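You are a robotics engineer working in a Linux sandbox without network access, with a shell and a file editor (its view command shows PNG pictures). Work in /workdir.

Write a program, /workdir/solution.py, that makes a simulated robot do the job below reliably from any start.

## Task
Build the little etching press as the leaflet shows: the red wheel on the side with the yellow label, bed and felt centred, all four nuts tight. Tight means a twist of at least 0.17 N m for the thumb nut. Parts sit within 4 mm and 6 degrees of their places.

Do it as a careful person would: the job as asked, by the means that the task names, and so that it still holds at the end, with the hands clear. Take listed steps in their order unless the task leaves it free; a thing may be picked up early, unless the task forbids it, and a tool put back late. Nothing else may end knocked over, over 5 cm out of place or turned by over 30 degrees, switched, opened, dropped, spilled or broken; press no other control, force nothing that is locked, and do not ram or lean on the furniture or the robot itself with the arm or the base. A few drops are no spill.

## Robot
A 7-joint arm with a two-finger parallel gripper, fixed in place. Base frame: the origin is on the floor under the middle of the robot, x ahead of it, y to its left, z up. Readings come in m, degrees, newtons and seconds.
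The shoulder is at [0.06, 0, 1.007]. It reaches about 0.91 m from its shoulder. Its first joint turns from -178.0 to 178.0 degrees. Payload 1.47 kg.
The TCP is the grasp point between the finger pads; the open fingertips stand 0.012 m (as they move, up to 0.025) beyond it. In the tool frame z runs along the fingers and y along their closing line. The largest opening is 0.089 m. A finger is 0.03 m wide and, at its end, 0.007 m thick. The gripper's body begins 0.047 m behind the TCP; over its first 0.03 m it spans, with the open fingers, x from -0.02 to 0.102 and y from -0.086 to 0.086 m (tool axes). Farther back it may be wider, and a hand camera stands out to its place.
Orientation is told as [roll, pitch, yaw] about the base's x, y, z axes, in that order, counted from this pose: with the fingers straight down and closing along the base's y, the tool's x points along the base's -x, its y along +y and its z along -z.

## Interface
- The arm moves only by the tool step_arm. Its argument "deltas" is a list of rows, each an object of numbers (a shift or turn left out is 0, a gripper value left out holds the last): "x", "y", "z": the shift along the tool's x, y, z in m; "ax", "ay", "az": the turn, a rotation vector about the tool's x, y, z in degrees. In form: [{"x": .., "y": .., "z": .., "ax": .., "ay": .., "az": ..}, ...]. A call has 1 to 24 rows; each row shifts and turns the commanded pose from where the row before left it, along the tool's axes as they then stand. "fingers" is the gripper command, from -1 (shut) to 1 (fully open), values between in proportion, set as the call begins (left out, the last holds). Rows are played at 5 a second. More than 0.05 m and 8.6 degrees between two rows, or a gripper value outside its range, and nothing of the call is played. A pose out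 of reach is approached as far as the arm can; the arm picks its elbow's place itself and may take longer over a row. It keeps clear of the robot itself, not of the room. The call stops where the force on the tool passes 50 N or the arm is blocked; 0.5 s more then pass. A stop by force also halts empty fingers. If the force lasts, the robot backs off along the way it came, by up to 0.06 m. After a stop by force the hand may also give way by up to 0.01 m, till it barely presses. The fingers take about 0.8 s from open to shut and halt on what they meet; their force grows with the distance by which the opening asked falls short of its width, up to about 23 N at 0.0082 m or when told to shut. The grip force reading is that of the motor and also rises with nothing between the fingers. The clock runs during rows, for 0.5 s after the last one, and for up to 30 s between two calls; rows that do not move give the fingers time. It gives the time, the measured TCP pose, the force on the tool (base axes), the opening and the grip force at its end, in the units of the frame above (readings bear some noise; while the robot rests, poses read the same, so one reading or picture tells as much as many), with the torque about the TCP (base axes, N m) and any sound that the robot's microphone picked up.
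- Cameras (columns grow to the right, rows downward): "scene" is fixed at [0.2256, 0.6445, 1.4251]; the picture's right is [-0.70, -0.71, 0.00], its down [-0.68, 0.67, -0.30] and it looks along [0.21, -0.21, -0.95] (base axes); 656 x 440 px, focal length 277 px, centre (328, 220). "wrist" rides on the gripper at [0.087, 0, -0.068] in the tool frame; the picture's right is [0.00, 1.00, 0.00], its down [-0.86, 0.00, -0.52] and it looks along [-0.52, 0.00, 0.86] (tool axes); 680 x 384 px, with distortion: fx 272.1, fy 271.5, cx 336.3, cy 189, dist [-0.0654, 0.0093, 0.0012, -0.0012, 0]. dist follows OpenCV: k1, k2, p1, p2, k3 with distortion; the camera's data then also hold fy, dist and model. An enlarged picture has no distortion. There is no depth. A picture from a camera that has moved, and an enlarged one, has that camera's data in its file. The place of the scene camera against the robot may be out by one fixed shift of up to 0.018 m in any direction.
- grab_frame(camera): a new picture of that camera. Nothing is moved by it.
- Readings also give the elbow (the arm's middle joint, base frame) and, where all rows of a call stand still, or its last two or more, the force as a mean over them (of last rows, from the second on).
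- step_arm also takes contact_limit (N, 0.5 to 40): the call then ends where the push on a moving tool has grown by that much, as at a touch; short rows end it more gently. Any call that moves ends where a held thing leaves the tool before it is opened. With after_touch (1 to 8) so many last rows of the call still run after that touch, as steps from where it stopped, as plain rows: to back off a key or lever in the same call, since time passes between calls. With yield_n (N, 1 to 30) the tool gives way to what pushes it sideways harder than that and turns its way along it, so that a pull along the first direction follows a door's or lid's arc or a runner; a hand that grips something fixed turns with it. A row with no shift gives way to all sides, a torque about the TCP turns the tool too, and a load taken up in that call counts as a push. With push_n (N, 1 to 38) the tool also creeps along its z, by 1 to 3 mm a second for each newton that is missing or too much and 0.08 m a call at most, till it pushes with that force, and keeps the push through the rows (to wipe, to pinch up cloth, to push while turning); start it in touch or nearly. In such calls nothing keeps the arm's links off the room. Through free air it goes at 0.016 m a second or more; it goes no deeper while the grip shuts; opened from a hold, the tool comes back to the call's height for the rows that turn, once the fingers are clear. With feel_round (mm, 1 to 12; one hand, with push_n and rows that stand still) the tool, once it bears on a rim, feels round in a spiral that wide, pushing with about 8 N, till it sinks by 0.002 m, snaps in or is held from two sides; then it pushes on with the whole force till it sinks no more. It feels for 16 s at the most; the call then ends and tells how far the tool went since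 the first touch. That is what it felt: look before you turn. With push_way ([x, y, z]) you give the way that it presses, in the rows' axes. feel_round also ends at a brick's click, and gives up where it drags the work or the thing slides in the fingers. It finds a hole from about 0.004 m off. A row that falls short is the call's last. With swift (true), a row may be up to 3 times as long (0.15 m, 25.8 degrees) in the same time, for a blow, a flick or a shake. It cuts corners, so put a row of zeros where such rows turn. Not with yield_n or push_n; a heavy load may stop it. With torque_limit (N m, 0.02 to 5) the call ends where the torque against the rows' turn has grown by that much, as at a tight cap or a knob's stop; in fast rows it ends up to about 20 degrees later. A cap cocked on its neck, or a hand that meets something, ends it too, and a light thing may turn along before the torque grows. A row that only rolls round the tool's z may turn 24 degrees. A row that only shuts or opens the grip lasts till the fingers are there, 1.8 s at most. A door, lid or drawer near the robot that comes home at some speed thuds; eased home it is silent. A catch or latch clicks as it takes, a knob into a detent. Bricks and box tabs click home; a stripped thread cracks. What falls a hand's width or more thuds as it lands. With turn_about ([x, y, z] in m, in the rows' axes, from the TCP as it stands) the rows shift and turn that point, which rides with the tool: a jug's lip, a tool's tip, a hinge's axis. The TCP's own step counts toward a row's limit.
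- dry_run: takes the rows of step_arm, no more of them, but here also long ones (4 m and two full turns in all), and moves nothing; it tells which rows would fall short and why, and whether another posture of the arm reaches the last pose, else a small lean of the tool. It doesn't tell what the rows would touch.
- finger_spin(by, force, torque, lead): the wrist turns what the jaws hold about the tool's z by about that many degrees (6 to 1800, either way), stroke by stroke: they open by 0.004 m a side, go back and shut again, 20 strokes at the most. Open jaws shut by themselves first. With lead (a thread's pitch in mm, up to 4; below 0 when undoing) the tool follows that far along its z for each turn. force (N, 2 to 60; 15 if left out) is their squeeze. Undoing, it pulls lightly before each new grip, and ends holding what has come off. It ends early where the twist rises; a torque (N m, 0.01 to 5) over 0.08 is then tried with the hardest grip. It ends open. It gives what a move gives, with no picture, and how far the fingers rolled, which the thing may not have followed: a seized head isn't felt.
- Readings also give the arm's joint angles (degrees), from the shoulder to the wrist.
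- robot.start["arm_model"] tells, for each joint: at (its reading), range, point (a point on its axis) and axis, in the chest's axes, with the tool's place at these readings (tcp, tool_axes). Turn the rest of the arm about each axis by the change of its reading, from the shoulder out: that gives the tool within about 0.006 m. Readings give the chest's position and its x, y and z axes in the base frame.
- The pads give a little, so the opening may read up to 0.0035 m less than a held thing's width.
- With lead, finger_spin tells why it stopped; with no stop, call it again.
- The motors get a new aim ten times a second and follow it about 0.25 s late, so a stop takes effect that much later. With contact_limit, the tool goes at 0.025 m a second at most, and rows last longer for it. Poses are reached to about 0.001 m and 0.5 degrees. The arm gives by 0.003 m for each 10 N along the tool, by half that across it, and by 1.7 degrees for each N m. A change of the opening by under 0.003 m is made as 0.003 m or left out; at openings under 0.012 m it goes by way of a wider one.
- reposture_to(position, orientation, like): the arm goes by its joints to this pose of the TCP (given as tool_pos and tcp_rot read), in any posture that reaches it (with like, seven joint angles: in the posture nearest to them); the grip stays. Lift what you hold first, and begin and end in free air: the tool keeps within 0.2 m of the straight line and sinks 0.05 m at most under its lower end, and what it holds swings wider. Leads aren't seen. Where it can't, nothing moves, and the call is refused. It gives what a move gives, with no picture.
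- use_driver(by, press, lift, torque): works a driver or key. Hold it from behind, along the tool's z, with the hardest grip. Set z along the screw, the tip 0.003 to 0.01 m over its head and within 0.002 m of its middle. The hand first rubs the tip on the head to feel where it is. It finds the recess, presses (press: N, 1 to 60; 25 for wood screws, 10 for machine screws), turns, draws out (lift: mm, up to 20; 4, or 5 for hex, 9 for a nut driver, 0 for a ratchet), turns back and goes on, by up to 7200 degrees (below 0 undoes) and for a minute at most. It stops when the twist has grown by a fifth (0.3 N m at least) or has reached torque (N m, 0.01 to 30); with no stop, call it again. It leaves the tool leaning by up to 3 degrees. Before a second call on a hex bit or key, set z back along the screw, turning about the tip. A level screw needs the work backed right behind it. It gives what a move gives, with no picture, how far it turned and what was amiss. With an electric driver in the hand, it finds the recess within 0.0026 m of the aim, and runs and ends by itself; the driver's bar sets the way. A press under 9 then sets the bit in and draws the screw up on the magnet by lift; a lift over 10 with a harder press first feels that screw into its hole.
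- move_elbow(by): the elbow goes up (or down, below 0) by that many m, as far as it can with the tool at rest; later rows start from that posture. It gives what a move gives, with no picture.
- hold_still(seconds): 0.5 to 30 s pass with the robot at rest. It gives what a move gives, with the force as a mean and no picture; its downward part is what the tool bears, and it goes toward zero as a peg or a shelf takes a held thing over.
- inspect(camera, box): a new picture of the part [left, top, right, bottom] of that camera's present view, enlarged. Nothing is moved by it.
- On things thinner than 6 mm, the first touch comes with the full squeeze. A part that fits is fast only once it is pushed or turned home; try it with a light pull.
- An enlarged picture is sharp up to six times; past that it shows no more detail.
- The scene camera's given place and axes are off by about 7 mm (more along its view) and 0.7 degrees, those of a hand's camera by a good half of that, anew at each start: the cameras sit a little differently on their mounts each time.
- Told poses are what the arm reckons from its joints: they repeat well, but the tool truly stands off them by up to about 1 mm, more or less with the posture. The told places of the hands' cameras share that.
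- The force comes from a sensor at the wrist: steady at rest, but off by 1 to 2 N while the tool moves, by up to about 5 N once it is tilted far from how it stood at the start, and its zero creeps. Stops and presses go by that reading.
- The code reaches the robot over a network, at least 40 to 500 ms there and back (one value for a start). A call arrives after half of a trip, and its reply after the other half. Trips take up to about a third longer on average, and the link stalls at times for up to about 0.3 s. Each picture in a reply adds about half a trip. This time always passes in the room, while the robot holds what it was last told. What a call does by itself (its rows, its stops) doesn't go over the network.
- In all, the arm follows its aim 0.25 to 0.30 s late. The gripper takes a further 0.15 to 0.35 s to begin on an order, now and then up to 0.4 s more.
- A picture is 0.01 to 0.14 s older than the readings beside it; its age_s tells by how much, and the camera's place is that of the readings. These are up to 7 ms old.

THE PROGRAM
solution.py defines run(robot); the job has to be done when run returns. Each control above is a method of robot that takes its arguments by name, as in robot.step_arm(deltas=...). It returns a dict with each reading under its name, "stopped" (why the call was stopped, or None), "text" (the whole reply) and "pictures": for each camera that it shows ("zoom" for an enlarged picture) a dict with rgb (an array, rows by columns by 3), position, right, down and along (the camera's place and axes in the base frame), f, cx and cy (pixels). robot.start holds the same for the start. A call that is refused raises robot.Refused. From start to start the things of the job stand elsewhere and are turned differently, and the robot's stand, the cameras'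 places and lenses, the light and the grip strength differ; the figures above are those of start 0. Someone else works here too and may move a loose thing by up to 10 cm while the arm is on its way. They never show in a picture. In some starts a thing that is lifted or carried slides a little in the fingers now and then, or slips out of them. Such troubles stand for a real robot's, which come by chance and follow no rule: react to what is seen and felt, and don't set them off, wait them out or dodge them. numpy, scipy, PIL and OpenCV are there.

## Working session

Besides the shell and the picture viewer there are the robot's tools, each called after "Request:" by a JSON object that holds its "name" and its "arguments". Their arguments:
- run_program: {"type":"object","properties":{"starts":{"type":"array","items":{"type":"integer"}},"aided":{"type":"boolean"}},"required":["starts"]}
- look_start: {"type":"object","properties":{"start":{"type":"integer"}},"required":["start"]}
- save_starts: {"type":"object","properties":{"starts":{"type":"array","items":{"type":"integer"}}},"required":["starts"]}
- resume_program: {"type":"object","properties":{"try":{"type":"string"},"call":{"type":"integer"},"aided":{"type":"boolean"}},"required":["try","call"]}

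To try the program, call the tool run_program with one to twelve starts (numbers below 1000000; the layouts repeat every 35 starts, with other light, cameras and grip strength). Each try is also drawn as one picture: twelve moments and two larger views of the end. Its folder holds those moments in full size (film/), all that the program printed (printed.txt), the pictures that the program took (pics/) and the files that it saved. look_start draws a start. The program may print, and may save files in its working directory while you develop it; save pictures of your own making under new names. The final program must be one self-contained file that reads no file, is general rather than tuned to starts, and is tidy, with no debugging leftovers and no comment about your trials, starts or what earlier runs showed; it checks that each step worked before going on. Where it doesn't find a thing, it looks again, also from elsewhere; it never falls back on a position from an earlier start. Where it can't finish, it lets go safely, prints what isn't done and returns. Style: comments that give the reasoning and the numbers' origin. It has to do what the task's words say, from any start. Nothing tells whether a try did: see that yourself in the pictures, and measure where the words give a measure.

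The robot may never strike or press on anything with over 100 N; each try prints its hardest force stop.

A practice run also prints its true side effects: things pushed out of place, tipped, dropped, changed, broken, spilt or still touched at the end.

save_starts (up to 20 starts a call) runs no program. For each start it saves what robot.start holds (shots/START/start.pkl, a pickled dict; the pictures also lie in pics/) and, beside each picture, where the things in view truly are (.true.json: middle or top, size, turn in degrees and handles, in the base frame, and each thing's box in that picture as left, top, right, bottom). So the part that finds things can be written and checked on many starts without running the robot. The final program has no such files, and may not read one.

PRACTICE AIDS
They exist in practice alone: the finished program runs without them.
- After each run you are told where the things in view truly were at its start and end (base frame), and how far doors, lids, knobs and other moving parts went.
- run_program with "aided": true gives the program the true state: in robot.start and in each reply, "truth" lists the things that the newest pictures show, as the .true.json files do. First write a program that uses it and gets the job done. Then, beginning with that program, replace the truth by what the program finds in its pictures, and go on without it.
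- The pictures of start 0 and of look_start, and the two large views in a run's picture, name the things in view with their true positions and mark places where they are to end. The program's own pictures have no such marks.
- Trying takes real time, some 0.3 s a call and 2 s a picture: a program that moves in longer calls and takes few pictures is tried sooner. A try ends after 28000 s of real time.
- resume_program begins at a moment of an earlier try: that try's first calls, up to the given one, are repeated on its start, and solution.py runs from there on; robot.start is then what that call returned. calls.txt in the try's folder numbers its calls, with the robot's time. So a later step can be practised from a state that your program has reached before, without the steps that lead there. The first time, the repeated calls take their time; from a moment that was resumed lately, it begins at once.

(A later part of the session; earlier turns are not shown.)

```bash
cd /workdir && cat dev/b_view.py dev/d_search.py
```

```text
# ---------------------------------------------------------------------------
# Pictures, and fitting a shape's edges to them
# ---------------------------------------------------------------------------
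# Taken relative to the brightness, an edge is as strong in shadow as in full
# light. 7 % is several times the grain and less than a faint true edge.
FAINT = 0.07

# Ranges of log brightness, log(red / green) and log(green / blue), each counted
# from the bench's wood, which cancels the light and the camera's colour cast.
PAINTS = {
    "green": [(-9, 0.2), (-9, -0.26), (-0.35, 0.25)],
    "grey": [(-9, 9), (-0.32, 0.04), (-0.52, -0.16)],  # glossy steel and black may have any brightness
    "paper": [(-0.5, 9), (-0.3, -0.04), (-0.42, -0.12)],
    "cream": [(0.05, 9), (-0.26, -0.05), (-0.25, -0.07)],
    "wood": [(-1.3, 0.5), (-0.1, 0.25), (-0.12, 0.4)],
    "brass": [(-9, 9), (-0.3, 0.45), (0.2, 9)],
    "yellow": [(-1, 9), (-0.15, 0.12), (0.22, 9)],
    "blue": [(-9, 9), (-9, -0.05), (-9, -0.5)],
    "red": [(-9, 9), (0.35, 9), (-0.4, 0.25)],
}
PALE = "grey", "paper", "cream"
WOOD = 4.8, 0.28, 0.42  # the same three for light wood, till it has been seen


def tones(rgb):
    logs = np.log(rgb.astype(np.float32) + 4)
    return logs @ np.float32([[1 / 3, 1, 0], [1 / 3, -1, 1], [1 / 3, 0, -1]])


def wood_tone(rgb, guess):
    """The typical tone of a picture's wood, or the guess where it shows too little of it."""
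    values = tones(rgb[::4, ::4]).reshape(-1, 3)
    wood = (np.abs(values - guess) < (0.6, 0.13, 0.15)).all(1)
    return np.median(values[wood], 0) if wood.mean() > 0.1 else np.array(guess)


def drawn_once(method):
    """Keep what a View has worked out from its picture."""
    def kept(self, *args):
        if (method, args) not in self._drawn:
            self._drawn[method, args] = method(self, *args)
        return self._drawn[method, args]
    return kept


class View:
    """A picture without distortion, and where its camera stood.

    mount is the wrist camera's true place against its told one. All views
    share one such matrix, so a new calibration applies to old pictures.
    """

    def __init__(self, picture, mount, wood):
        self.rgb = np.asarray(picture["rgb"], np.uint8)
        # The exposure changes from picture to picture, the colour cast does not.
        self.wood = np.float32([wood_tone(self.rgb, wood)[0], *wood[1:]])
        axes = np.array([picture["right"], picture["down"], picture["along"]]).T
        self.told = pose(Rotation.from_matrix(axes).as_matrix(), 1000 * np.array(picture["position"]))
        self.mount = mount
        self.tool = self.opening = None
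        self.f, self.centre = picture["f"], np.array([picture["cx"], picture["cy"]]) - 0.5
        self.size = np.array(self.rgb.shape[1::-1])
        self.blockers = []
        self._drawn = {}

    def redrawn(self, rgb, f, centre):
        """Another picture from the same camera."""
        view = copy.copy(self)
        view.rgb, view.f, view.centre = rgb, f, centre
        view.size, view._drawn = np.array(rgb.shape[1::-1]), {}
        return view

    @property
    def camera(self):
        return self.told @ self.mount

    @property
    def eye(self):
        return self.camera[:3, 3]

    def project(self, points):
        local = apply(inv(self.camera), points)
        return self.centre + self.f * local[..., :2] / np.maximum(local[..., 2:], 1e-3)

    def shows(self, points, others=()):
        """Which points lie in the picture and not behind the hand or one of the other things."""
        pixels = self.project(points)
        shown = ((pixels >= 3) & (pixels < self.size - 3)).all(-1)
        shown[shown] = in_sight(points[shown], self.eye, [*self.blockers, *others])
        return shown

    def scale(self, point):
        """Pixels per mm at that point."""
        return self.f / max(apply(inv(self.camera), point)[2], 1.0)

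    def crop(self, point, radius, scale):
        """What lies within radius mm of the point, at scale pixels per mm or less; None if unseen."""
        ratio, middle = min(1.0, scale / self.scale(point)), self.project(point)
        half = 1.3 * radius * self.scale(point) + 4
        low, high = (np.clip(middle + side * half, 0, self.size).astype(int) for side in (-1, 1))
        if (high - low).min() * ratio < 12 or apply(inv(self.camera), point)[2] < 20:
            return None
        rgb = cv2.resize(self.rgb[low[1]:high[1], low[0]:high[0]], None, fx=ratio, fy=ratio,
                         interpolation=cv2.INTER_AREA)
        return self.redrawn(rgb, self.f * ratio, (self.centre - low + 0.5) * ratio - 0.5)

    def relief(self):
        """The picture with its faint steps from wood to wood stretched, and all else blanked."""
        tone = tones(self.blurred(0.8))
        wood = cv2.erode(np.float32(self.paints(("wood",))[0] > 0), np.ones((5, 5)))[..., None]
        local = cv2.GaussianBlur(tone * wood, (0, 0), 8) / (cv2.GaussianBlur(wood, (0, 0), 8)[..., None] + 1e-6)
        rgb = np.clip(128 + (tone - local) * wood * (250, 400, 400), 0, 255).astype(np.uint8)
        return self.redrawn(rgb, self.f, self.centre)

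    def cover(self, solids, margin=0.0):
        """The pixels taken up by these (corners, pose) pairs, grown by margin mm."""
        mask = np.zeros(self.rgb.shape[:2], np.uint8)
        for corners, T in solids:
            points = apply(T, corners)
            outline = cv2.convexHull(np.clip(self.project(points), -2e4, 2e4).round().astype(np.int32))
            cv2.fillConvexPoly(mask, outline, 1)
            cv2.polylines(mask, [outline], True, 1, 1 + min(int(2 * margin * self.scale(points.mean(0))), 50))
        return mask > 0

    @drawn_once
    def clear(self):
        """The pixels that the hand leaves free."""
        return ~self.cover([(corners, T) for solids, T in self.blockers for corners in solids.each])

    @drawn_once
    def blurred(self, sigma):
        return cv2.GaussianBlur(self.rgb.astype(np.float32), (0, 0), sigma)

    @drawn_once
    def paints(self, names):
        """For each of these paints, how well each pixel fits it, from -1 to 1."""
        planes, softness = cv2.split(tones(self.blurred(0.8)) - self.wood), (0.15, 0.04, 0.04)
        fits = [np.min([np.minimum(plane - low, high - plane) / soft
                        for plane, (low, high), soft in zip(planes, PAINTS[name], softness)], 0) for name in names]
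        # What is burnt out has lost its tint, and may be any pale paint.
        burnt = (functools.reduce(np.minimum, cv2.split(self.blurred(0.8))) - 195) / 15
        fits = [np.maximum(fit, burnt) if name in PALE else fit for name, fit in zip(names, fits)]
        return np.float16(np.clip(fits, -1, 1))

    @drawn_once
    def striking(self):
        """The pixels that differ in tone from their wide surroundings, as glaring wood does not."""
        step = round(self.f / 65)
        ground = cv2.resize(cv2.medianBlur(np.ascontiguousarray(self.rgb[::step, ::step]), 35), self.size)
        return np.abs(tones(self.blurred(0.8)) - tones(ground)) @ np.float32([1, 1, 1]) > 0.15

    @drawn_once
    def edges(self):
        """For each of 8 directions, how clearly an edge runs that way at each pixel, from 0 to 127."""
        image = self.blurred(0.8)
        gx, gy = (cv2.Sobel(image, -1, *order, scale=0.25) / (image + 25) for order in ((1, 0), (0, 1)))
        xx, yy, xy = (np.einsum("ijk,ijk->ij", a, b) for a, b in ((gx, gx), (gy, gy), (gx, gy)))
        energy = xx + yy + 1e-9
        crest = 127 * energy / cv2.dilate(energy, np.ones((3, 3))) * energy / (energy + FAINT ** 2)
        return [np.uint8(crest * ((np.sin(a) ** 2 * xx - np.sin(2 * a) * xy + np.cos(a) ** 2 * yy) / energy) ** 5 + 0.5)
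                for a in np.float32(np.arange(8) * np.pi / 8)]

    @drawn_once
    def edge_maps(self, spread):
        """The same for edges within spread pixels. A wide spread needs only every step-th pixel."""
        step = spread // 4 + 1
        disc = cv2.getStructuringElement(cv2.MORPH_ELLIPSE, (2 * round(spread / step - 0.5 + 0.5 / step) + 1,) * 2)
        pooled = [cv2.dilate(edges, np.ones((step, step)), anchor=(0, 0))[::step, ::step] for edges in self.edges()]
        sigma = (0.3 + 0.5 * spread) / step
        maps = np.array([cv2.GaussianBlur(cv2.dilate(edges, disc), (0, 0), sigma) for edges in pooled])
        # Clutter has edges in all directions and so tells little.
        return np.int8(maps) - np.int8(maps.sum(0, np.int16) // 16), step


def lookup(image, pixels):
    pixels = np.asarray(pixels, np.float32)
    flat = pixels.reshape(len(pixels), -1, 2)
    found = cv2.remap(image, flat, None, cv2.INTER_LINEAR, borderMode=cv2.BORDER_REPLICATE)
    return found.reshape(pixels.shape[:-1] + image.shape[2:])


def shown_edges(shape, T, view, others=()):
    index = shape.seen_edges(apply(inv(T), view.eye))
    return index[view.shows(apply(T, shape.point[index]), others)]


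def match_edges(shape, T, view, index, reach):
    """Search across each edge sample, up to reach mm, for a step in colour.

    Returns the points, the picture normals, the offsets found (pixels) and how
    distinct each step is (0 to 1).
    """
    points = apply(T, shape.point[index])
    pixels = view.project(points)
    along = view.project(points + 0.1 * shape.along[index] @ T[:3, :3].T) - pixels
    length = np.linalg.norm(along, axis=1)
    along = unit(along)
    normal = along[:, ::-1] * (1, -1)
    scale = view.scale(apply(T, shape.middle))
    span = max(reach * scale, 2.5)
    stride = 1 if span < 14 else 2 if span < 36 else 4
    offsets = stride * np.arange(-np.ceil(span / stride) - 1, np.ceil(span / stride) + 2)
    grid = pixels[:, None] + offsets[:, None] * normal[:, None]
    image = view.blurred(0.8 * stride)
    profile = sum(lookup(image, grid + k * stride * along[:, None]) for k in (-2, 0, 2)) / 3
    change = profile[:, 2:] - profile[:, :-2]
    step = np.linalg.norm(change, axis=2)
    contrast = np.linalg.norm(change / (profile[:, 1:-1] + 25), axis=2)
    distinct = contrast ** 2 / (contrast ** 2 + FAINT ** 2)
    peak = np.zeros(step.shape, bool)
    peak[:, 1:-1] = (step[:, 1:-1] >= step[:, 2:]) & (step[:, 1:-1] > step[:, :-2])
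    merit = peak * distinct * contrast ** 0.25 * np.exp(-(offsets[1:-1] / span) ** 2)
    best = np.clip(merit.argmax(1), 1, step.shape[1] - 2)
    row = np.arange(len(best))
    a, b, c = step[row, best - 1], step[row, best], step[row, best + 1]
    found = offsets[best + 1] + stride * np.clip((c - a) / np.maximum(2 * (2 * b - a - c), 1e-6), -0.5, 0.5)
    # An edge seen almost end-on has no reliable direction in the picture.
    weight = distinct[row, best] * peak[row, best] * (length > 0.025 * scale)
    return points, normal, found, weight


def edge_equations(shape, T, view, index, reach):
    """Linear equations, in mm across the line of sight, that move the edges onto their matches.

    Returns each point, the direction in which it should move, by how much, and
    a weight that falls to zero for matches much farther off than the rest.
    """
    points, normal, found, weight = match_edges(shape, T, view, index, reach)
    camera = view.camera
    local = apply(inv(camera), points)
    across = np.c_[normal, -(normal * local[:, :2]).sum(1) / local[:, 2]] @ camera[:3, :3].T
    miss = found * local[:, 2] / view.f
    limit = max(1.2 * reach, 2.5 * np.median(local[:, 2]) / view.f)
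    return points, across, miss, weight * np.clip(1 - (miss / limit) ** 2, 0, 1) ** 2


def motion_columns(points, across, centre):
    """How a shift, and a turn (rad) about centre, move each point in its direction."""
    return np.c_[across, np.cross(points - centre, across)]


def stiffness(play, axes=np.eye(3)):
    """The weight matrix for a pose that is known to so many mm and degrees about these axes."""
    both = np.kron(np.eye(2), axes[:3, :3])
    return both @ np.diag(np.r_[play[:3], np.radians(play[3:])] ** -2.0) @ both.T


FREE, UPRIGHT = stiffness([20, 20, 20, 60, 60, 60]), stiffness([20, 20, 20, 0.01, 0.01, 60])


def fit(shape, T, views, reaches, others=(), prior=FREE):
    """Move the shape, one step for each reach, till its edges lie on those in the views."""
    first = T
    for reach in reaches:
        H = prior.copy()
        g = prior @ np.r_[first[:3, 3] - T[:3, 3], np.radians(rotvec(first @ inv(T)))]
        for view in views:
            index = shown_edges(shape, T, view, others)
            if len(index) > 5:
                points, across, miss, weight = edge_equations(shape, T, view, index, reach)
                J = motion_columns(points, across, T[:3, 3])
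                H += J.T @ (J * weight[:, None])
                g += J.T @ (weight * miss)
        # The damping keeps a step small along what the views hardly tell.
        T = nudged(T, np.linalg.solve(H + stiffness([3, 3, 3, 10, 10, 10]), g))
    return T


def agreement(shape, T, views, others=(), slack=0.5, doubt=0.0):
    """The share of the shape's visible edges that the views show within slack mm.

    An edge that is hidden by another thing, or is out of the picture, counts as doubt of a miss.
    """
    hits = count = 0
    for view in views:
        facing = shape.seen_edges(apply(inv(T), view.eye))
        index = facing[view.shows(apply(T, shape.point[facing]), others)]
        count += doubt * (len(facing) - len(index))
        if len(index) > 5:
            _, _, found, weight = match_edges(shape, T, view, index, 2 * slack)
            pixels = max(slack * view.scale(T[:3, 3]), 0.8)
            hits += (weight * np.exp(-0.5 * (found / pixels) ** 2)).sum()
            count += len(index)
    return hits / (count + 10)


# ---------------------------------------------------------------------------
# Searching for a shape's pose among many candidates
# ---------------------------------------------------------------------------
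RANDOM = np.random.default_rng(1)
# The ways in which a candidate may move: shifts along, and turns about, x, y and z.
ANY, LEVEL, FLAT, PINCHED = np.array([[1, 1, 1, 1, 1, 1], [1, 1, 1, 0, 0, 1], [1, 1, 0, 0, 0, 1], [1, 0, 1, 0, 1, 0]])


def rate(shape, poses, views, spread, colour=True):
    """A quick score for each of many poses, from edges within spread mm and from colours."""
    total, count = np.zeros(len(poses)), np.zeros(len(poses))
    for view in views:
        seen = (inv(view.camera) @ poses).astype(np.float32)
        R, p = np.ascontiguousarray(seen[:, :3, :3].transpose(0, 2, 1)), seen[:, None, :3, 3]
        towards = -np.einsum("nij,nj->ni", R, p[:, 0] + shape.middle @ R)
        kinds, kind = np.unique((towards @ DIRECTIONS.T).argmax(1), return_inverse=True)
        edges, skin = (np.array(column)[kind] for column in zip(*map(shape.aspect, kinds)))

        def pixels(points):
            local = points @ R + p
            flat = local[..., :2] / np.maximum(local[..., 2:], 1)
            spot = (flat * np.float32(view.f) + np.float32(view.centre + 0.5)).astype(np.int32)
            column, row = (np.clip(spot[..., k], 0, view.size[k] - 1) for k in (0, 1))
            return flat, row, column, (column == spot[..., 0]) & (row == spot[..., 1]) & view.clear()[row, column]

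        flat, row, column, shown = pixels(np.float32(shape.point)[edges])
        along = np.float32(shape.along)[edges] @ R
        along = along[..., :2] - flat * along[..., 2:]
        way = np.round(np.arctan2(along[..., 1], along[..., 0]) * 8 / np.pi).astype(int) % 8
        maps, step = view.edge_maps(int(spread * view.scale(poses[0, :3, 3]) + 0.5))
        total += (maps[way, row // step, column // step] * shown).mean(1) / 127
        count += shown.mean(1)
        if colour:
            _, row, column, shown = pixels(np.float32(shape.skin)[skin])
            total += 0.4 * (view.paints(shape.paints)[shape.skin_paint[skin], row, column] * shown).mean(1)
    return total / (count + 0.3)


def scattered(shape, poses, count, mm, degrees, ways=ANY, axes=np.eye(3)):
    """count copies of each pose, shifted and turned about its middle at random."""
    poses = np.repeat(poses, count, 0)
    sizes = ways * np.repeat([mm, degrees], 3)
    steps = RANDOM.choice([0.4, 1], (len(poses), 1)) * RANDOM.normal(0, sizes, (len(poses), 6))
    middles = poses[:, :3, :3] @ shape.middle + poses[:, :3, 3] + steps[:, :3] @ axes[:3, :3].T
    poses[:, :3, :3] = Rotation.from_rotvec(steps[:, 3:] @ axes[:3, :3].T, degrees=True).as_matrix() @ poses[:, :3, :3]
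    poses[:, :3, 3] = middles - poses[:, :3, :3] @ shape.middle
    return poses


def distinct(shape, poses, count, apart):
    """The first so many poses that differ by more than apart mm at some corner of the shape's box."""
    marks = box(*zip(shape.low, shape.high))
    if shape.axis is not None:
        marks = shape.middle + shape.radius * np.array([shape.axis, -shape.axis])
    spots = [np.einsum("nij,kj->nki", poses[:, :3, :3], apply(S, marks)) + poses[:, None, :3, 3] for S in shape.twins]
    free, chosen = np.ones(len(poses), bool), []
    while free.any() and len(chosen) < count:
        chosen.append(free.argmax())
        for other in spots:
            free &= np.linalg.norm(other - spots[0][chosen[-1]], axis=2).max(1) > apart
    return poses[chosen]


def climb(shape, poses, views, spreads, keep=60, ways=ANY, axes=np.eye(3), colour=True):
    """Let the best candidates climb the score at ever finer spreads; returns them best first."""
    for spread in spreads:
        scores = np.concatenate([rate(shape, poses[k:k + 1000], views, spread, colour)
                                 for k in range(0, len(poses), 1000)])
        poses = distinct(shape, poses[np.argsort(-scores)[:3000]], keep, 1.5 * spread + 1)
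        for _ in range(3):
            tries = scattered(shape, poses, 16, spread, np.degrees(spread / shape.radius), ways, axes)
            tries[::16] = poses
            scores = rate(shape, tries, views, spread, colour).reshape(-1, 16)
            poses = tries.reshape(-1, 16, 4, 4)[np.arange(len(poses)), scores.argmax(1)]
        keep = max(keep * 2 // 3, 4)
    return distinct(shape, poses[np.argsort(-scores.max(1))], keep, 1.5 * spread + 1)


def match(shape, T, views, others=(), slack=0.5):
    """How well the views bear out that pose: 1 if all edges and all colours are as they should be."""
    right = count = 0
    for view in views:
        index = shape.seen_skin(apply(inv(T), view.eye))
        index = index[view.shows(apply(T, shape.skin[index]), others)]
        column, row = view.project(apply(T, shape.skin[index])).round().astype(int).T
        right += (view.paints(shape.paints)[shape.skin_paint[index], row, column] + 1).sum(dtype=float) / 2
        count += len(index)
    # Edges that lie inside another thing are hidden, but speak against the pose all the same.
    depth = -np.min([other.distance(apply(inv(U) @ T, shape.point)) for other, U in others] or [0], 0)
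    buried = np.clip((depth - 0.8) / 1.5, 0, 1).mean()
    # Gloss and reflections spoil some of the colour, so it counts for less than the edges.
    # With a little doubt, a pose that hides all but a line or two of the shape cannot score high.
    return agreement(shape, T, views, others, slack, 0.12) * np.sqrt(right / (count + 5)) * (1 - buried)


def telling_patch(shape):
    """The middle and the rms radius of the shape's most telling paint."""
    points = shape.skin[shape.skin_paint == 0]
    return points.mean(0), np.sqrt(points.var(0).sum())


def blobs(shape, views, spots, count, known=(), within=()):
    """The spots at which the views agree best on a patch of the shape's paint and size.

    Only what shows against the solids within counts. Known things of that paint,
    and the leaflet with its drawings of all parts, are left out.
    """
    paint, size = shape.paints[0], telling_patch(shape)[1]
    alike = [(corners, T) for other, T in known for corners, colour in other.painted
             if colour == paint or other is LEAFLET or {colour, paint} in ({"grey", "cream"}, {"brass", "yellow"})]
    total, seen = np.zeros(len(spots)), np.full(len(spots), 0.5)
    for view in views:
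        mask = (view.paints((paint,))[0] > 0) & view.striking() & view.clear() & ~view.cover(alike, 1.5)
        if within:
            mask &= view.cover(within)
        ratio = min(1.0, 4 / (size * view.scale(spots.mean(0))))
        small = cv2.resize(np.float32(mask), None, fx=ratio, fy=ratio, interpolation=cv2.INTER_AREA)
        # Taking off the surroundings keeps wider areas of that colour from counting.
        near, far = (cv2.GaussianBlur(small, (0, 0), sigma, borderType=cv2.BORDER_CONSTANT) for sigma in (3, 8))
        pixels = view.project(spots)
        index = np.flatnonzero(((pixels > 0) & (pixels < view.size - 1)).all(1))
        column, row = pixels[index].T
        shown = view.clear()[row.astype(int), column.astype(int)]
        where = (np.array([row, column]) + 0.5) * ratio - 0.5
        total[index] += shown * map_coordinates(near - 0.7 * far, where, order=1)
        seen[index] += shown
    # A single view leaves the height open; low is then likelier than high.
    scores, found = total / seen - 5e-4 * (spots[:, 2] - spots[:, 2].min()), []
    while len(found) < count and scores.max() > 0.03:
        found.append(spots[scores.argmax()])
        scores[np.linalg.norm((spots - found[-1]) * (1, 1, 0.4), axis=1) < 1.4 * size] = 0
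    return found


def best_fit(shape, poses, views, spread, others=(), guesses=(), ways=ANY, axes=np.eye(3), colour=True):
    """The best match and pose that candidates lead to, which may be off by about spread mm."""
    middle = poses[:, :3, 3].mean(0)
    fine = max(0.4, 0.8 / max(view.scale(middle) for view in views))
    spreads = np.geomspace(max(spread, 2 * fine), fine, 3 + (spread > 4 * fine))
    prior = stiffness(np.where(ways, [20, 20, 20, 60, 60, 60], 0.02), axes)
    fits = [fit(shape, T, views, fine * np.array([4, 3, 2, 1.5, 1.2, 1]), others, prior)
            for T in (*climb(shape, poses, views, spreads, 60, ways, axes, colour)[:5], *guesses)]
    score = match if colour else agreement
    return max(((score(shape, T, views, others, fine), T) for T in fits), key=lambda found: found[0])


def cropped(shape, views, spot):
    """The views cut down to that place, and to as many pixels as the shape needs."""
    crops = (view.crop(spot, 2 * shape.radius + 8, 150 / shape.radius + 1) for view in views)
    return [crop for crop in crops if crop]


def locate(shape, views, spot, others=(), guesses=(), tumbled=True):
    """The best match and pose for a shape whose telling patch lies about that spot.

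    It is sought first as it would lie at rest, then any way up. Since the second
    search has more freedom to fit by chance, it has to do clearly better.
    """
    centre, size = telling_patch(shape)
    views = cropped(shape, views, spot)
    if not views:
        return 0.0, shift(*(spot - centre))

    def search(R, guesses, ways):
        poses = np.tile(np.eye(4), (len(R), 1, 1))
        poses[:, :3, :3], poses[:, :3, 3] = R, spot - R @ centre
        poses = scattered(shape, poses, 1, 0.35 * size + 1, 2, ways)
        return best_fit(shape, poses, views, 0.15 * size + 0.5, others, guesses, ways)

    rests = RANDOM.choice([aligning(down, -Z)[:3, :3] for down in shape.rests], 3000)
    resting = search(Rotation.from_euler("z", RANDOM.uniform(0, 7, (3000, 1))).as_matrix() @ rests,
                     [levelled(shape, T) for T in guesses], LEVEL)
    if not tumbled:
        return resting
    score, T = search(Rotation.random(6000, RANDOM).as_matrix(), [resting[1], *guesses], ANY)
    return (score, T) if score > 1.07 * resting[0] else resting


def information(shape, T, eye, others):
    """How much the edges that show from the eye would tell of the shape's pose."""
    index = shape.seen_edges(apply(inv(T), eye))
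    points = apply(T, shape.point[index])
    across = np.cross(shape.along[index] @ T[:3, :3].T, unit(points - eye))
    J = motion_columns(points, across, apply(T, shape.middle))[in_sight(points, eye, others)]
    return J.T @ J


def levelled(shape, T):
    """The pose turned about the shape's middle into the nearest way to rest."""
    downs = shape.rests @ T[:3, :3].T
    if shape.axis is not None:  # a round thing rests on any side
        sideways = np.abs(shape.rests @ shape.axis) < 0.5
        axis = T[:3, :3] @ shape.axis
        downs[sideways] = unit(axis * axis[2] - Z + 1e-9)
    return about(apply(T, shape.middle), aligning(downs[downs[:, 2].argmin()], -Z)) @ T


def label_seen(T, views):
    """The share of the label's place that is yellow in the views, if the frame has that pose."""
    points, yellow = apply(T, FRAME.skin[FRAME.skin_paint == FRAME.paints.index("yellow")]), [0]
    for view in views:
        column, row = view.project(points[view.shows(points, [(FRAME, T)])]).round().astype(int).T
        yellow += list(view.paints(("yellow",))[0, row, column] > 0)
    return np.mean(yellow)


def bench_top(views, leaflet, known):
    """The corners of the bench top in the leaflet's axes, as far as 150 mm behind its foot.

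    Each edge runs along one of those axes, and is the first line, going outward,
    across which the pictures turn darker or less like wood for most of its length.
    """
    xs, ys = np.arange(-750, 751, 5), np.arange(-450, 1, 5)
    points = apply(leaflet, box(xs, ys, [0]))
    warmth = np.ma.masked_all((len(views), len(points)))
    for values, view in zip(warmth, views):
        pixels = view.project(points)
        index = np.flatnonzero(((pixels > 0) & (pixels < view.size - 1)).all(1))
        column, row = pixels[index].astype(int).T
        free = (view.clear() & ~view.cover([(shape.corners, T) for shape, T in known]))[row, column]
        values[index[free]] = tones(view.rgb[row, column])[free] @ (1, 1, 1)
    warmth = warmth.reshape(len(views), len(xs), len(ys))

    def edge(steps, warmth, outer):
        """The steps run along the last axis. Where no edge shows, the outermost of them is taken."""
        index = np.flatnonzero(outer)[np.argsort(np.abs(steps[outer]))]
        drops = (warmth[..., index[:-3]] - warmth[..., index[3:]]).reshape(-1, len(index) - 3)
        # A line of which little is seen, such as a picture's border, counts for less.
        share = (drops > 0.25).filled(False).sum(0) / (drops.count(0) + 0.15 * drops.count(0).max() + 1)
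        steep = share > max(0.36, 0.6 * share.max())
        return steps[index[steep.argmax() + 3 if steep.any() else -1]]

    near = edge(ys, warmth[:, np.abs(xs) < 400], ys < -150)
    warmth = warmth[..., ys > near + 10].transpose(0, 2, 1)
    return box((edge(xs, warmth, xs < -300), edge(xs, warmth, xs > 300)), (near, 150), [0])
```

View /workdir/runs/023_start80/o002_survey.jpg

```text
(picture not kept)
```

```bash
cd /workdir && head -80 runs/023_start80/log.txt | cut -c1-220; cat dev/sv.py
```

```text
    34 frame True [507.2  186.53 733.22] (array([508.17, 189.19, 740.53]), -92.50313902896634, np.float64(0.5355571735716838)) mount [-1.24  1.64 -1.98] [-0.04 -0.32  0.01] [4.48 0.24 0.3 ]
    58     survey frame 0.54 [508. 189. 797.] up [-0.  0.  1.]
    58     survey leaflet 0.38 [662. 189. 873.] up [-0.  0.  1.]
    58     survey roller board 0.19 [452. 436. 757.] up [-0.  0.  1.]
    58     survey fittings board 0.25 [458. -50. 749.] up [-0.  0.  1.]
    58     survey drive roller 0.35 [430. 348. 777.] up [-0. -0.  1.]
    58     survey felt 0.46 [522. 441. 764.] up [ 0.04 -0.01  1.  ]
    58     survey yoke bar 0.46 [ 527. -104.  761.] up [-0.  0. -1.]
    58     survey pressure block 0.60 [ 512. -214.  748.] up [ 0. -0.  1.]
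    58     survey pressure block 0.58 [573. -46. 748.] up [-0.94 -0.34 -0.  ]
    58     survey bearing 0.61 [432. -44. 756.] up [0. 0. 1.]
    58     survey thumb nut 0.55 [372.  66. 751.] up [-0.01  0.79  0.62]
    58     survey thumb nut 0.54 [395. -77. 755.] up [0. 0. 1.]
    58     survey bearing 0.54 [ 485. -102.  756.] up [0. 0. 1.]
    58     survey thumb nut 0.52 [395. -23. 755.] up [0. 0. 1.]
    58     survey thumb nut 0.53 [ 427. -223.  748.] up [0. 0. 1.]
    58     missing ['bed', 'top roller', 'yoke bar'] pic 2
   108     update top roller 0.37 [418. 403. 769.] up [-0. -0.  1.]
   108     update yoke bar 0.38 [527.   2. 761.] up [ 0. -0.  1.]
   108     missing ['bed'] pic 3
   158     missing ['bed'] pic 4
   158 == seat 0 bearing 1 cpu 235
   182   examine bearing 0.83 moved [ 0.5  0.4 -0. ] F[235.6 -64.6   7.4] up[0. 0. 1.] yaw -94.3 err [-0.  -0.2 -0.4] true tilt 0 yaw 173.0 frame [0. 0. 0.] -0.00 pic 5
   182   plan bearing 2 c4.2 w17 tip[-0.   0.   8.3] lean 0 0 lift 12
   201   grip 16.7 off [ 0.24  0.17 -0.56] F [-0.8  0.2  0.3] j [-45.3   4.9  37.7 148.4  -6.1  27.9   4.6]
   209   INJECT drop bearing F[ -1.2  36.5 119.2] up[-0. -0.  1.] yaw -0.0
   211 MISHAP in advance : injected slip
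   234     update bed 0.33 [408. 528. 751.] up [ 0. -0.  1.]
   234     update bearing 0.66 [545. 188. 771.] up [-0.  0.  1.]
   234     missing [] pic 7
   234 == seat 0 bearing 2 cpu 257
   261   examine bearing 0.71 moved [-0.1  0.  -0.4] F[-0.2 36.6 21.7] up[0. 0. 1.] yaw 179.9 err [-0.2 -0.9  0.1] true tilt 0 yaw -93.0 frame [ 0.01 -0.04  0.03] 0.05 pic 8
   261 == seat 1 bearing 1 cpu 259
   273   examine bearing 0.78 moved [0.4 0.2 0.2] F[291.6 -10.6   7.5] up[0. 0. 1.] yaw -66.9 err [-0.  -0.5 -0.1] true tilt 0 yaw -159.0 frame [0. 0. 0.] -0.00 pic 9
   273   plan bearing 2 c3.9 w17 tip[-0.   0.   8.3] lean 0 0 lift 12
   299 MISHAP in grip : the jaws did not get the bearing
   325     update bearing 0.68 [471. -36. 757.] up [ 0. -0.  1.]
   325     missing [] pic 11
   325 == seat 1 bearing 2 cpu 273
   344   examine bearing 0.78 moved [-0.1  0.  -1. ] F[226.7 -26.9   7.3] up[0. 0. 1.] yaw 119.8 err [ 0.3 -0.7 -0.3] true tilt 0 yaw -153.0 frame [0. 0. 0.] -0.00 pic 12
   344   plan bearing 2 c3.9 w17 tip[-0.   0.   8.3] lean 0 0 lift 12
   368   grip 16.7 off [-0.16  0.04  0.15] F [-0.5  0.5  0.7] j [ -9.6   9.5   4.5 140.9  -1.7  29.6 -30.8]
   377   in hand [-0.02  0.03 -0.13] [ 0.18 -0.45  0.  ] 0.67 err [ 0.4 -0.7 -0.4] true tilt 0 yaw 88.0 goal [-0.06  0.25 -0.  ] pic 13
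   390      play 1.5  F [-0.7  0.2  0.5] M [-0.01 -0.1  -0.01] F[ -0.4 -36.9  33.3] up[0. 0. 1.] yaw 0.2
   390   lowered, left -0.2
   397 == seat 1 bearing 3 cpu 279
   410   examine bearing 0.76 moved [-0.1 -0.2  0.1] F[  0.3 -37.2  21.7] up[0. 0. 1.] yaw -0.3 err [-0.3 -0.  -0. ] true tilt 0 yaw 87.0 frame [-0.01  0.11 -0.03] -0.09 pic 14
   410 == seat 2 drive roller 1 cpu 281
   425   examine drive roller 0.47 moved [0.2 0.1 0.8] F[-155.6  -73.5   37.9] up[-0.66 -0.06 -0.75] yaw -173.8 err [-0.8 -0.3 -0. ] true tilt 1 yaw -87.0 frame [0. 0. 0.] -0.00 pic 15
   425   plan drive roller 24 c2.4 w26 tip[ 0.  -0.1 -6.5] lean 1 0 lift 0
   440   grip 26.0 off [ 0.04 -0.23 -0.31] F [-0.6  0.8  0.8] j [ 27.   23.3  16.1 117.8 -10.4  39.8  46.7]
   446   in hand [ 0.15  0.09 -0.08] [0.01 5.38 0.01] 0.49 err [-0.1  0.2  0.4] true tilt 5 yaw -92.0 goal [-0.05 -0.11 -0.  ] pic 16
   460      play 1.5 stopped in row 24: the force on the tool changed by as much  F [-0.8  0.6 -2.1] M [-0.08 -0.19  0.  ] F[-0.2 -0.2 36.8] up[0. 0. 1.] yaw 0.2
   462      play None  F [-2.2 -0.2 -1.3] M [ 0.   -0.29  0.02] F[-0.1 -0.2 36.2] up[0. 0. 1.] yaw 0.2
   463      play None  F [-0.6  0.1 -2.3] M [-0.01 -0.18 -0.01] F[-0.1 -0.3 35.2] up[0.01 0.   1.  ] yaw 0.2
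   465      play None  F [-1.9 -0.7 -1.7] M [ 0.06 -0.25  0.  ] F[ 0.1 -0.3 34.6] up[0. 0. 1.] yaw 0.2
   466      play 1.5 stopped in row 3: the force on the tool changed by as much a F [-2.1 -0.4 -1.1] M [ 0.03 -0.27  0.02] F[ 0.1 -0.4 34.2] up[0. 0. 1.] yaw 0.2
   467      play None  F [-0.9  0.   0. ] M [ 0.   -0.24  0.01] F[-0.  -0.2 34.1] up[ 0.01 -0.    1.  ] yaw 0.2
   467   lowered, left 0.6
   474 == seat 2 drive roller 2 cpu 284
   484   examine drive roller 0.54 moved [ 0.  -0.4  0.3] F[ 0.1 -0.3 33.8] up[0. 0. 1.] yaw 0.2 err [-0.3 -0.3  0. ] true tilt 4 yaw -92.0 frame [ 0.22  0.29 -0.01] 0.07 pic 17
   484 == seat 3 bed 1 cpu 287
   501 MISHAP in examine : the bed is not where it was
   516     update bed 0.46 [520. 471. 760.] up [-0. -0. -1.]
   516     missing [] pic 19
   516 == seat 3 bed 2 cpu 301
   545 MISHAP in examine : the bed is not where it was
   562     missing ['bed'] pic 21
   562 == seat 3 bed 3 cpu 336
   562 MISHAP in advance : a bed is missing
   616     missing ['bed'] pic 23
   616 == seat 3 bed 4 cpu 377
   616 MISHAP in advance : a bed is missing
   662     missing ['bed'] pic 25
   662 == seat 3 bed 5 cpu 402
   662 MISHAP in advance : a bed is missing
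   706     update bed 0.33 [520. 470. 759.] up [ 0.01 -0.01 -1.  ]
   706     missing [] pic 27
   706 == seat 3 bed 6 cpu 424
   742   examine bed 0.35 moved [ 0.2  0.  -0.3] F[-281.4    0.3   21.9] up[ 0.   -0.01 -1.  ] yaw -174.3 err [ 0.3 -0.6 -0.9] true tilt 0 yaw -87.0 frame [0. 0. 0.] -0.00 pic 28
import os; os.environ["OPENBLAS_NUM_THREADS"]="1"
import sys,pickle,json,glob,time
for _f in sorted(glob.glob('/workdir/dev/[a-l]_*.py')):
    if not os.path.basename(_f).startswith('m_'): exec(compile('import numpy as np\n' and open(_f).read(),_f,'exec'))
def overlay(view,items,sc=1,others=()):
    im=np.ascontiguousarray(view.rgb[...,::-1]); im=cv2.resize(im,None,fx=sc,fy=sc,interpolation=cv2.INTER_CUBIC if sc>=1 else cv2.INTER_AREA)
    for sh,T in items:
        i=shown_edges(sh,T,view,others)
        for p in view.project(apply(T,sh.point[i])):
            cv2.circle(im,tuple(int(round(16*v)) for v in (p+.5)*sc-.5),10,(255,0,255),-1,cv2.LINE_AA,4)
    return im
def grid(ims,cols,out='/workdir/m.png'):
    ims=list(ims); h=max(i.shape[0] for i in ims); w=max(i.shape[1] for i in ims)
    ims=[np.pad(i,((0,h-i.shape[0]),(0,w-i.shape[1]),(0,0))) for i in ims]
    while len(ims)%cols: ims.append(ims[0]*0)
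    cv2.imwrite(out,np.vstack([np.hstack(ims[k:k+cols]) for k in range(0,len(ims),cols)]))
def mk(e,mount,wood=None):
    v=View.__new__(View); v.rgb=cv2.imdecode(e['rgb'],1); v.told=e['told'].copy(); v.mount=mount; v.tool=e['tool']; v.f=e['f']; v.centre=e['centre']; v.size=np.array(v.rgb.shape[1::-1]); v._drawn={}; v.opening=e['opening']
    v.blockers=[(hand(round(v.opening),False),v.tool)]
    if wood is not None: v.wood=np.float32([wood_tone(v.rgb,wood)[0],*wood[1:]])
    return v
def survey(s):
    f=sorted(glob.glob(f'/workdir/runs/*_start{s}/survey.pkl'))[-1]
    D=pickle.load(open(f,'rb')); m=np.eye(4)
    w=wood_tone(mk(D['over'][0],m).rgb,(4.8,.28,.42))
    return {k:(v if k=='truth' else [mk(e,m,w) for e in v]) for k,v in D.items()},m
NAMES={s.name:s for s in (FRAME,LEAFLET,ROLLER_BOARD,FITTINGS_BOARD,DRIVE,BED,FELT,ROLLER,BEARING,BLOCK,YOKE,NUT)}
def load(f):
    D=pickle.load(open(glob.glob(f)[0],'rb')); V=[mk(e,D['mount'],D['wood']) for e in D['views']]
    class R: start=pickle.load(open('/workdir/shots/0/start.pkl','rb'))
    b=Builder(R); w=b.world; w.bench=D['bench']; w.top=D['top']; L=[]
    for n,T,s in D['things']:
        t=Thing(NAMES[n],T,0.6); L.append(t)
        if NAMES[n] in (FRAME,LEAFLET,ROLLER_BOARD,FITTINGS_BOARD): w.fixtures[t.shape]=t
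        else: t.seat=None if s is None else SEATS[s]; w.parts.append(t)
    D['list']=L
    return D,V,b
```

```bash
cd /workdir && cat dev/t35.py; cat dev/t19.py; cat dev/x_debug.py | head -120
```

```text
exec(open('/workdir/dev/sv.py').read())
np.set_printoptions(suppress=True,precision=2,linewidth=200)
for pat in sys.argv[1:]:
  for f in sorted(glob.glob(pat)):
    D,V,b=load(f); w=b.world
    for t in [t for t in D['truth'] if t['name']=='yoke bar'][:1]:
        T=shift(*(1000*np.array(t['centre'])-3.9*Z))@turn(Z,t['yaw']); T=fit(YOKE,T,V,(3,2,1.5,1,1))
        out=f[5:16]+' wood %s match %.2f agree %.2f |'%(np.array(D['wood']),match(YOKE,T,V),agreement(YOKE,T,V))
        for v in V:
            P=apply(T,box(np.arange(-20,21,2),(-3,0,3),[7.8]))
            if not v.shows(P).all(): continue
            c,r=v.project(P).round().astype(int).T
            out+=' %s g%.1f s%.1f'%(np.median(tones(v.blurred(0.8)[r,c])-v.wood,0),v.paints(('grey',))[0,r,c].mean(),v.striking()[r,c].mean())
        print(out,flush=True)
# benchmark of discover on survey dumps
exec(open('/workdir/dev/sv.py').read())
np.set_printoptions(suppress=True,precision=2,linewidth=200)
AB={DRIVE:'D',BED:'B',FELT:'F',ROLLER:'R',YOKE:'y',BLOCK:'k',BEARING:'b',NUT:'n'}
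_loc=locate; ALL=[]
def locate(shape,*a,**k):
    r=_loc(shape,*a,**k); ALL.append(Thing(shape,r[1],r[0])); return r
for pat in sys.argv[1:]:
  for f in sorted(glob.glob(pat)):
    D,V,b=load(f); w=b.world; old=w.parts; w.parts=[]; w.fixtures.pop(ROLLER_BOARD,0),w.fixtures.pop(FITTINGS_BOARD,0); ALL.clear(); t=time.process_time()
    w.top=bench_top(V,w.fixtures[LEAFLET].pose,w.things())
    b.scout.discover(V)
    near=lambda p,L:any(q.shape is p.shape and np.linalg.norm(q.middle-p.middle)<8 for q in L)
    print(f[5:16],' '.join('%s%.0f%s'%(AB[p.shape],100*p.score,'' if near(p,old) else '(NEW %s)'%p.middle.round()) for p in w.parts),'| lost',[AB[p.shape] for p in old if not near(p,w.parts)],
      '| false',' '.join('%s%.0f'%(AB[p.shape],100*p.score) for p in ALL if p.score>0.28 and not any(np.linalg.norm(q.middle-p.middle)<15 for q in w.parts) and w.on_bench(*p)),'| %d locs %.0fs'%(len(ALL),time.process_time()-t),flush=True)
    cv2.imwrite('/tmp/sv_%s.jpg'%f[5:].split('/')[0],np.vstack([overlay(v,w.things(),0.7,w.things()) for v in V]))


# ======================= DEBUG =======================
import pickle, time as _time, traceback, sys as _sys
LOG = open('log.txt', 'w')
np.set_printoptions(suppress=True, precision=2, linewidth=200)
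_D = dict(t=0, truth={}, n=0, b=None, last=[])
def log(*a): print('%6.0f' % _D['t'], *a, file=LOG, flush=True)
_N = {DRIVE: 'drive roller', BED: 'press bed', FELT: 'felt pad', ROLLER: 'top roller', BEARING: 'brass bearing', BLOCK: 'pressure block', YOKE: 'yoke bar', NUT: 'thumb nut', FRAME: 'press frame'}
def vs_truth(shape, T):
    c = apply(T, shape.middle); L = [t for t in _D['last'] if t['name'] == _N.get(shape)]
    if not L: return ''
    t = min(L, key=lambda t: np.linalg.norm(1000 * np.array(t['centre']) - c))
    return 'err %s true tilt %s yaw %s' % ((c - 1000 * np.array(t['centre'])).round(1), t['tilt'], t['yaw'])
def in_frame(T):
    w = _D['b'].world
    if FRAME not in w.fixtures: return ''
    L = inv(w.frame) @ T
    return 'F%s up%s yaw %.1f' % (L[:3, 3].round(1), L[:3, 2].round(2), heading(L[:3, 0]))
def snap(tag, views, items, sc=1):
    ims = []
    for v in views:
        im = np.ascontiguousarray(v.rgb[..., ::-1])
        for sh, T in items:
            for p in v.project(apply(T, sh.point[shown_edges(sh, T, v, [i for i in items if list(i)[1] is not T])])):
                cv2.circle(im, tuple(int(round(16 * x)) for x in p), 6, (255, 0, 255), -1, cv2.LINE_AA, 4)
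        ims.append(im)
    _D['n'] += 1
    cv2.imwrite('o%03d_%s.jpg' % (_D['n'], tag.replace(' ', '')), np.vstack(ims) if ims[0].shape[1] > 1000 else np.hstack(ims), [1, 80])
    return _D['n']
def dump(tag, views, **more):
    w = _D['b'].world
    keep = lambda v: dict(rgb=cv2.imencode('.jpg', v.rgb, [1, 97])[1], told=v.told, f=v.f, centre=v.centre, tool=v.tool, opening=v.opening)
    with open('d%03d_%s.pkl' % (_D['n'], tag.replace(' ', '')), 'wb') as f:
        pickle.dump(dict(views=[keep(v) for v in views], mount=_D['b'].arm.mount, wood=_D['b'].arm.wood, bench=w.bench, top=w.top, truth=_D['last'],
                         things=[(t.shape.name, t.pose, SEATS.index(t.seat) if t.seat else None) for t in w.things()], **more), f)
def wrapm(cls, name, before=None, after=None):
    old = getattr(cls, name)
    def new(self, *a, **k):
        if before: before(self, *a, **k)
        try: r = old(self, *a, **k)
        except Mishap as m:
            if not getattr(m, 'logged', 0):
                m.logged = 1; log('MISHAP in', name, ':', m)
                if name == 'go': a_ = _D['b'].arm; log('    joints', a_.joints, 'model', a_.solve(_D['goal'][None]), 'gap', np.round(gap(a_.tool, _D['goal']), 1), a_.tool[:3, 3])
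                if _P: snap('mishap', _P[-2:], _D['b'].world.things()) if _P[-1].size[0] == _P[-2].size[0] else 0; dump('mishap', _P[-4:])
            raise
        except Exception as m:
            if not getattr(m, 'logged', 0): m.logged = 1; log('Error', traceback.format_exc())
            raise
        if after: after(self, r, *a, **k)
        return r
    setattr(cls, name, new)
_P = []
def _read(self, reply):
    _D['t'] = reply['t']
    _D['text'] = reply['text']
    for line in reply['text'].splitlines():
        if any(k in line.lower() for k in ('sound', 'heard', 'thud', 'crack', 'click')): log('   SOUND', line)
wrapm(Arm, 'read', before=_read)
def _pic(self, r, *a): _P.append(r); del _P[:-12]
wrapm(Arm, 'picture', after=_pic)
def _play(self, r, poses, *a, **k):
    if not r or _D.get('v'): log('     play', k.get('stride'), self.stopped[:60], 'F', self.force, 'M', self.moment, in_frame(self.tool @ _D['b'].world.load.pose if _D['b'].world.load else self.tool))
wrapm(Arm, 'play', after=_play)
wrapm(Arm, 'spin', after=lambda s, r, **k: log('   spin', k['by'], k['torque'], s.stopped, in_frame(s.tool), s.joints, [l for l in _D['text'].splitlines() if 'roll' in l][:1]))
wrapm(Scout, 'follow_slabs', after=lambda s, r, slabs: ([log('  slab', p.shape.name, in_frame(p.pose), vs_truth(p.shape, p.pose)) for p in slabs], snap('slabs', _P[-4::2], slabs)))
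wrapm(Scout, 'close_views')
wrapm(Arm, 'raise_elbow', before=lambda s: _D.update(j=s.joints), after=lambda s, r: s.joints is _D['j'] or log('   ELBOW joints ', _D['j'], s.joints, s.stopped))
_finish = Builder.finish
def _retest(self):
    if TEST_NUTS and not self.open_seats():
        for nut in [p for p in self.world.parts if p.shape is NUT]:
            seat = nut.seat; nut.seat = None
            self.scout.examine(nut); self.fitter.grip(nut, self.planner.to_seat(nut, seat))
            self.arm.spin(by=90, force=15, torque=0.17, lead=1.0); log(_D['text'])
            self.fitter.let_go(self.world.frame @ seat.pose); nut.seat = seat
    _finish(self)
Builder.finish = _retest
TEST_NUTS = False
def _things(tag, views):
    w = _D['b'].world
    for t in w.things():
        if not t.seat and (tag == 'survey' or id(t) not in _D.get('ids', ())): log('   ', tag, t.shape.name, '%.2f' % t.score, t.middle.round(0), 'up', t.pose[:3, 2].round(2))
    _D['ids'] = {id(t): t for t in w.things()}
    log('    missing', [s.name for s in _N if s is not FRAME and w.missing(s) > 0], 'pic', snap(tag, views, w.things())); dump(tag, views)
wrapm(Scout, 'measure_frame', after=lambda s, r, T, wide: (log('frame', r, T[:3, 3], s.world.fixtures.get(FRAME) and (s.world.frame[:3, 3], heading(s.world.frame[:3, 0]), s.world.fixtures[FRAME].score), 'mount', s.arm.mount[:3, 3], rotvec(s.arm.mount), s.arm.wood), r and snap('frame', _P[-9::3], s.world.things())))
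wrapm(Scout, 'find_leaflet')
wrapm(Scout, 'find_frame')
wrapm(Scout, 'find_boards', after=lambda s, r, views: _things('survey', views))
wrapm(Scout, 'update', after=lambda s, r, views: _things('update', views))
def _ex(s, r, part):
    V = [v for v in _P[-4:]]; V = V[::2] if (np.abs(apply(inv(s.world.frame), part.middle)[:2]) < (95, 50)).all() else V[2:]
    log('  examine', part.shape.name, '%.2f' % part.score, 'moved', (part.middle - _D['was']).round(1), in_frame(part.pose), vs_truth(part.shape, part.pose), 'frame', (inv(_D['F']) @ s.world.frame)[:3, 3], '%.2f' % heading((inv(_D['F']) @ s.world.frame)[:3, 0]), 'pic', snap('ex_' + part.shape.name, V, [part]))
    dump('ex_' + part.shape.name, V, index=s.world.things().index(part))
wrapm(Scout, 'examine', before=lambda s, p: _D.update(was=p.middle, F=s.world.frame), after=_ex)
def _plan(s, m, part, goals, drop, *a):
    log('  plan', part.shape.name, len(goals), m and 'c%.1f w%d tip%s lean %s %d lift %d' % (m.cost, m.width, apply(m.grasp, [0, 0, fingertip(m.width)]).round(1), m.start is not None and round(angle((m.start @ m.grasp)[:3, 2], -Z)), angle((m.goal @ m.grasp)[:3, 2], -Z), m.lift))
wrapm(Planner, 'plan', after=_plan)
wrapm(Fitter, 'grip', after=lambda s, r, part, move: log('  grip', '%.1f' % s.arm.opening, 'off', (inv(move.start @ move.grasp) @ s.arm.tool)[:3, 3], 'F', s.arm.force, 'j', s.arm.joints))
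wrapm(Fitter, 'lift')
wrapm(Pilot, 'check_load')
def _look(s, r, goal, sure):
    p = s.world.load; v = _P[-1]; T = v.tool @ p.pose
    log('  in hand', p.pose[:3, 3] - _D['H'][:3, 3], rotvec(p.pose @ inv(_D['H'])), '%.2f' % match(p.shape, T, [v], s.world.things()), vs_truth(p.shape, T), 'goal', (inv(goal) @ r)[:3, 3], 'pic', snap('hand_' + p.shape.name, [v], [(p.shape, T), (FRAME, r @ inv(goal) @ s.world.frame)]))
    dump('hand_' + p.shape.name, [v], held=_D['H'], width=p.width, name=p.shape.name, goal=goal)
wrapm(Fitter, 'look_at_load', before=lambda s, *a: _D.update(H=s.world.load.pose), after=_look)
wrapm(Fitter, 'lower', before=lambda s, *a: _D.update(v=1), after=lambda s, r, *a: (_D.update(v=0), log('  lowered, left %.1f' % r)))
wrapm(Fitter, 'place', after=lambda s, r, *a: r or log('  PLACE FAILED'))
wrapm(Pilot, 'go', before=lambda s, poses, stride: _D.update(goal=poses[-1]))
wrapm(Builder, 'advance', before=lambda s, seat: (_D.update(v=0), log('== seat', SEATS.index(seat), seat.shape.name, s.tries[seat], 'cpu %.0f' % _time.process_time())))
class Abort(BaseException): pass
def _guard(s, seat):
    if s.tries[seat] > 11 or _D.get("fail", 0) > 5 or _D['t'] > 4200: raise Abort()
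wrapm(Builder, 'advance', before=_guard)
wrapm(Fitter, 'place', after=lambda s, r, *a: r or _D.update(fail=_D.get('fail', 0) + 1))
wrapm(Builder, 'clear_away', before=lambda s, p, *a: log('  clear away', p.shape.name))
wrapm(Builder, 'set_down'); wrapm(Builder, 'recover'); wrapm(Builder, 'recheck'); wrapm(Scout, 'survey')
_init = Builder.__init__
def _binit(self, robot):
```

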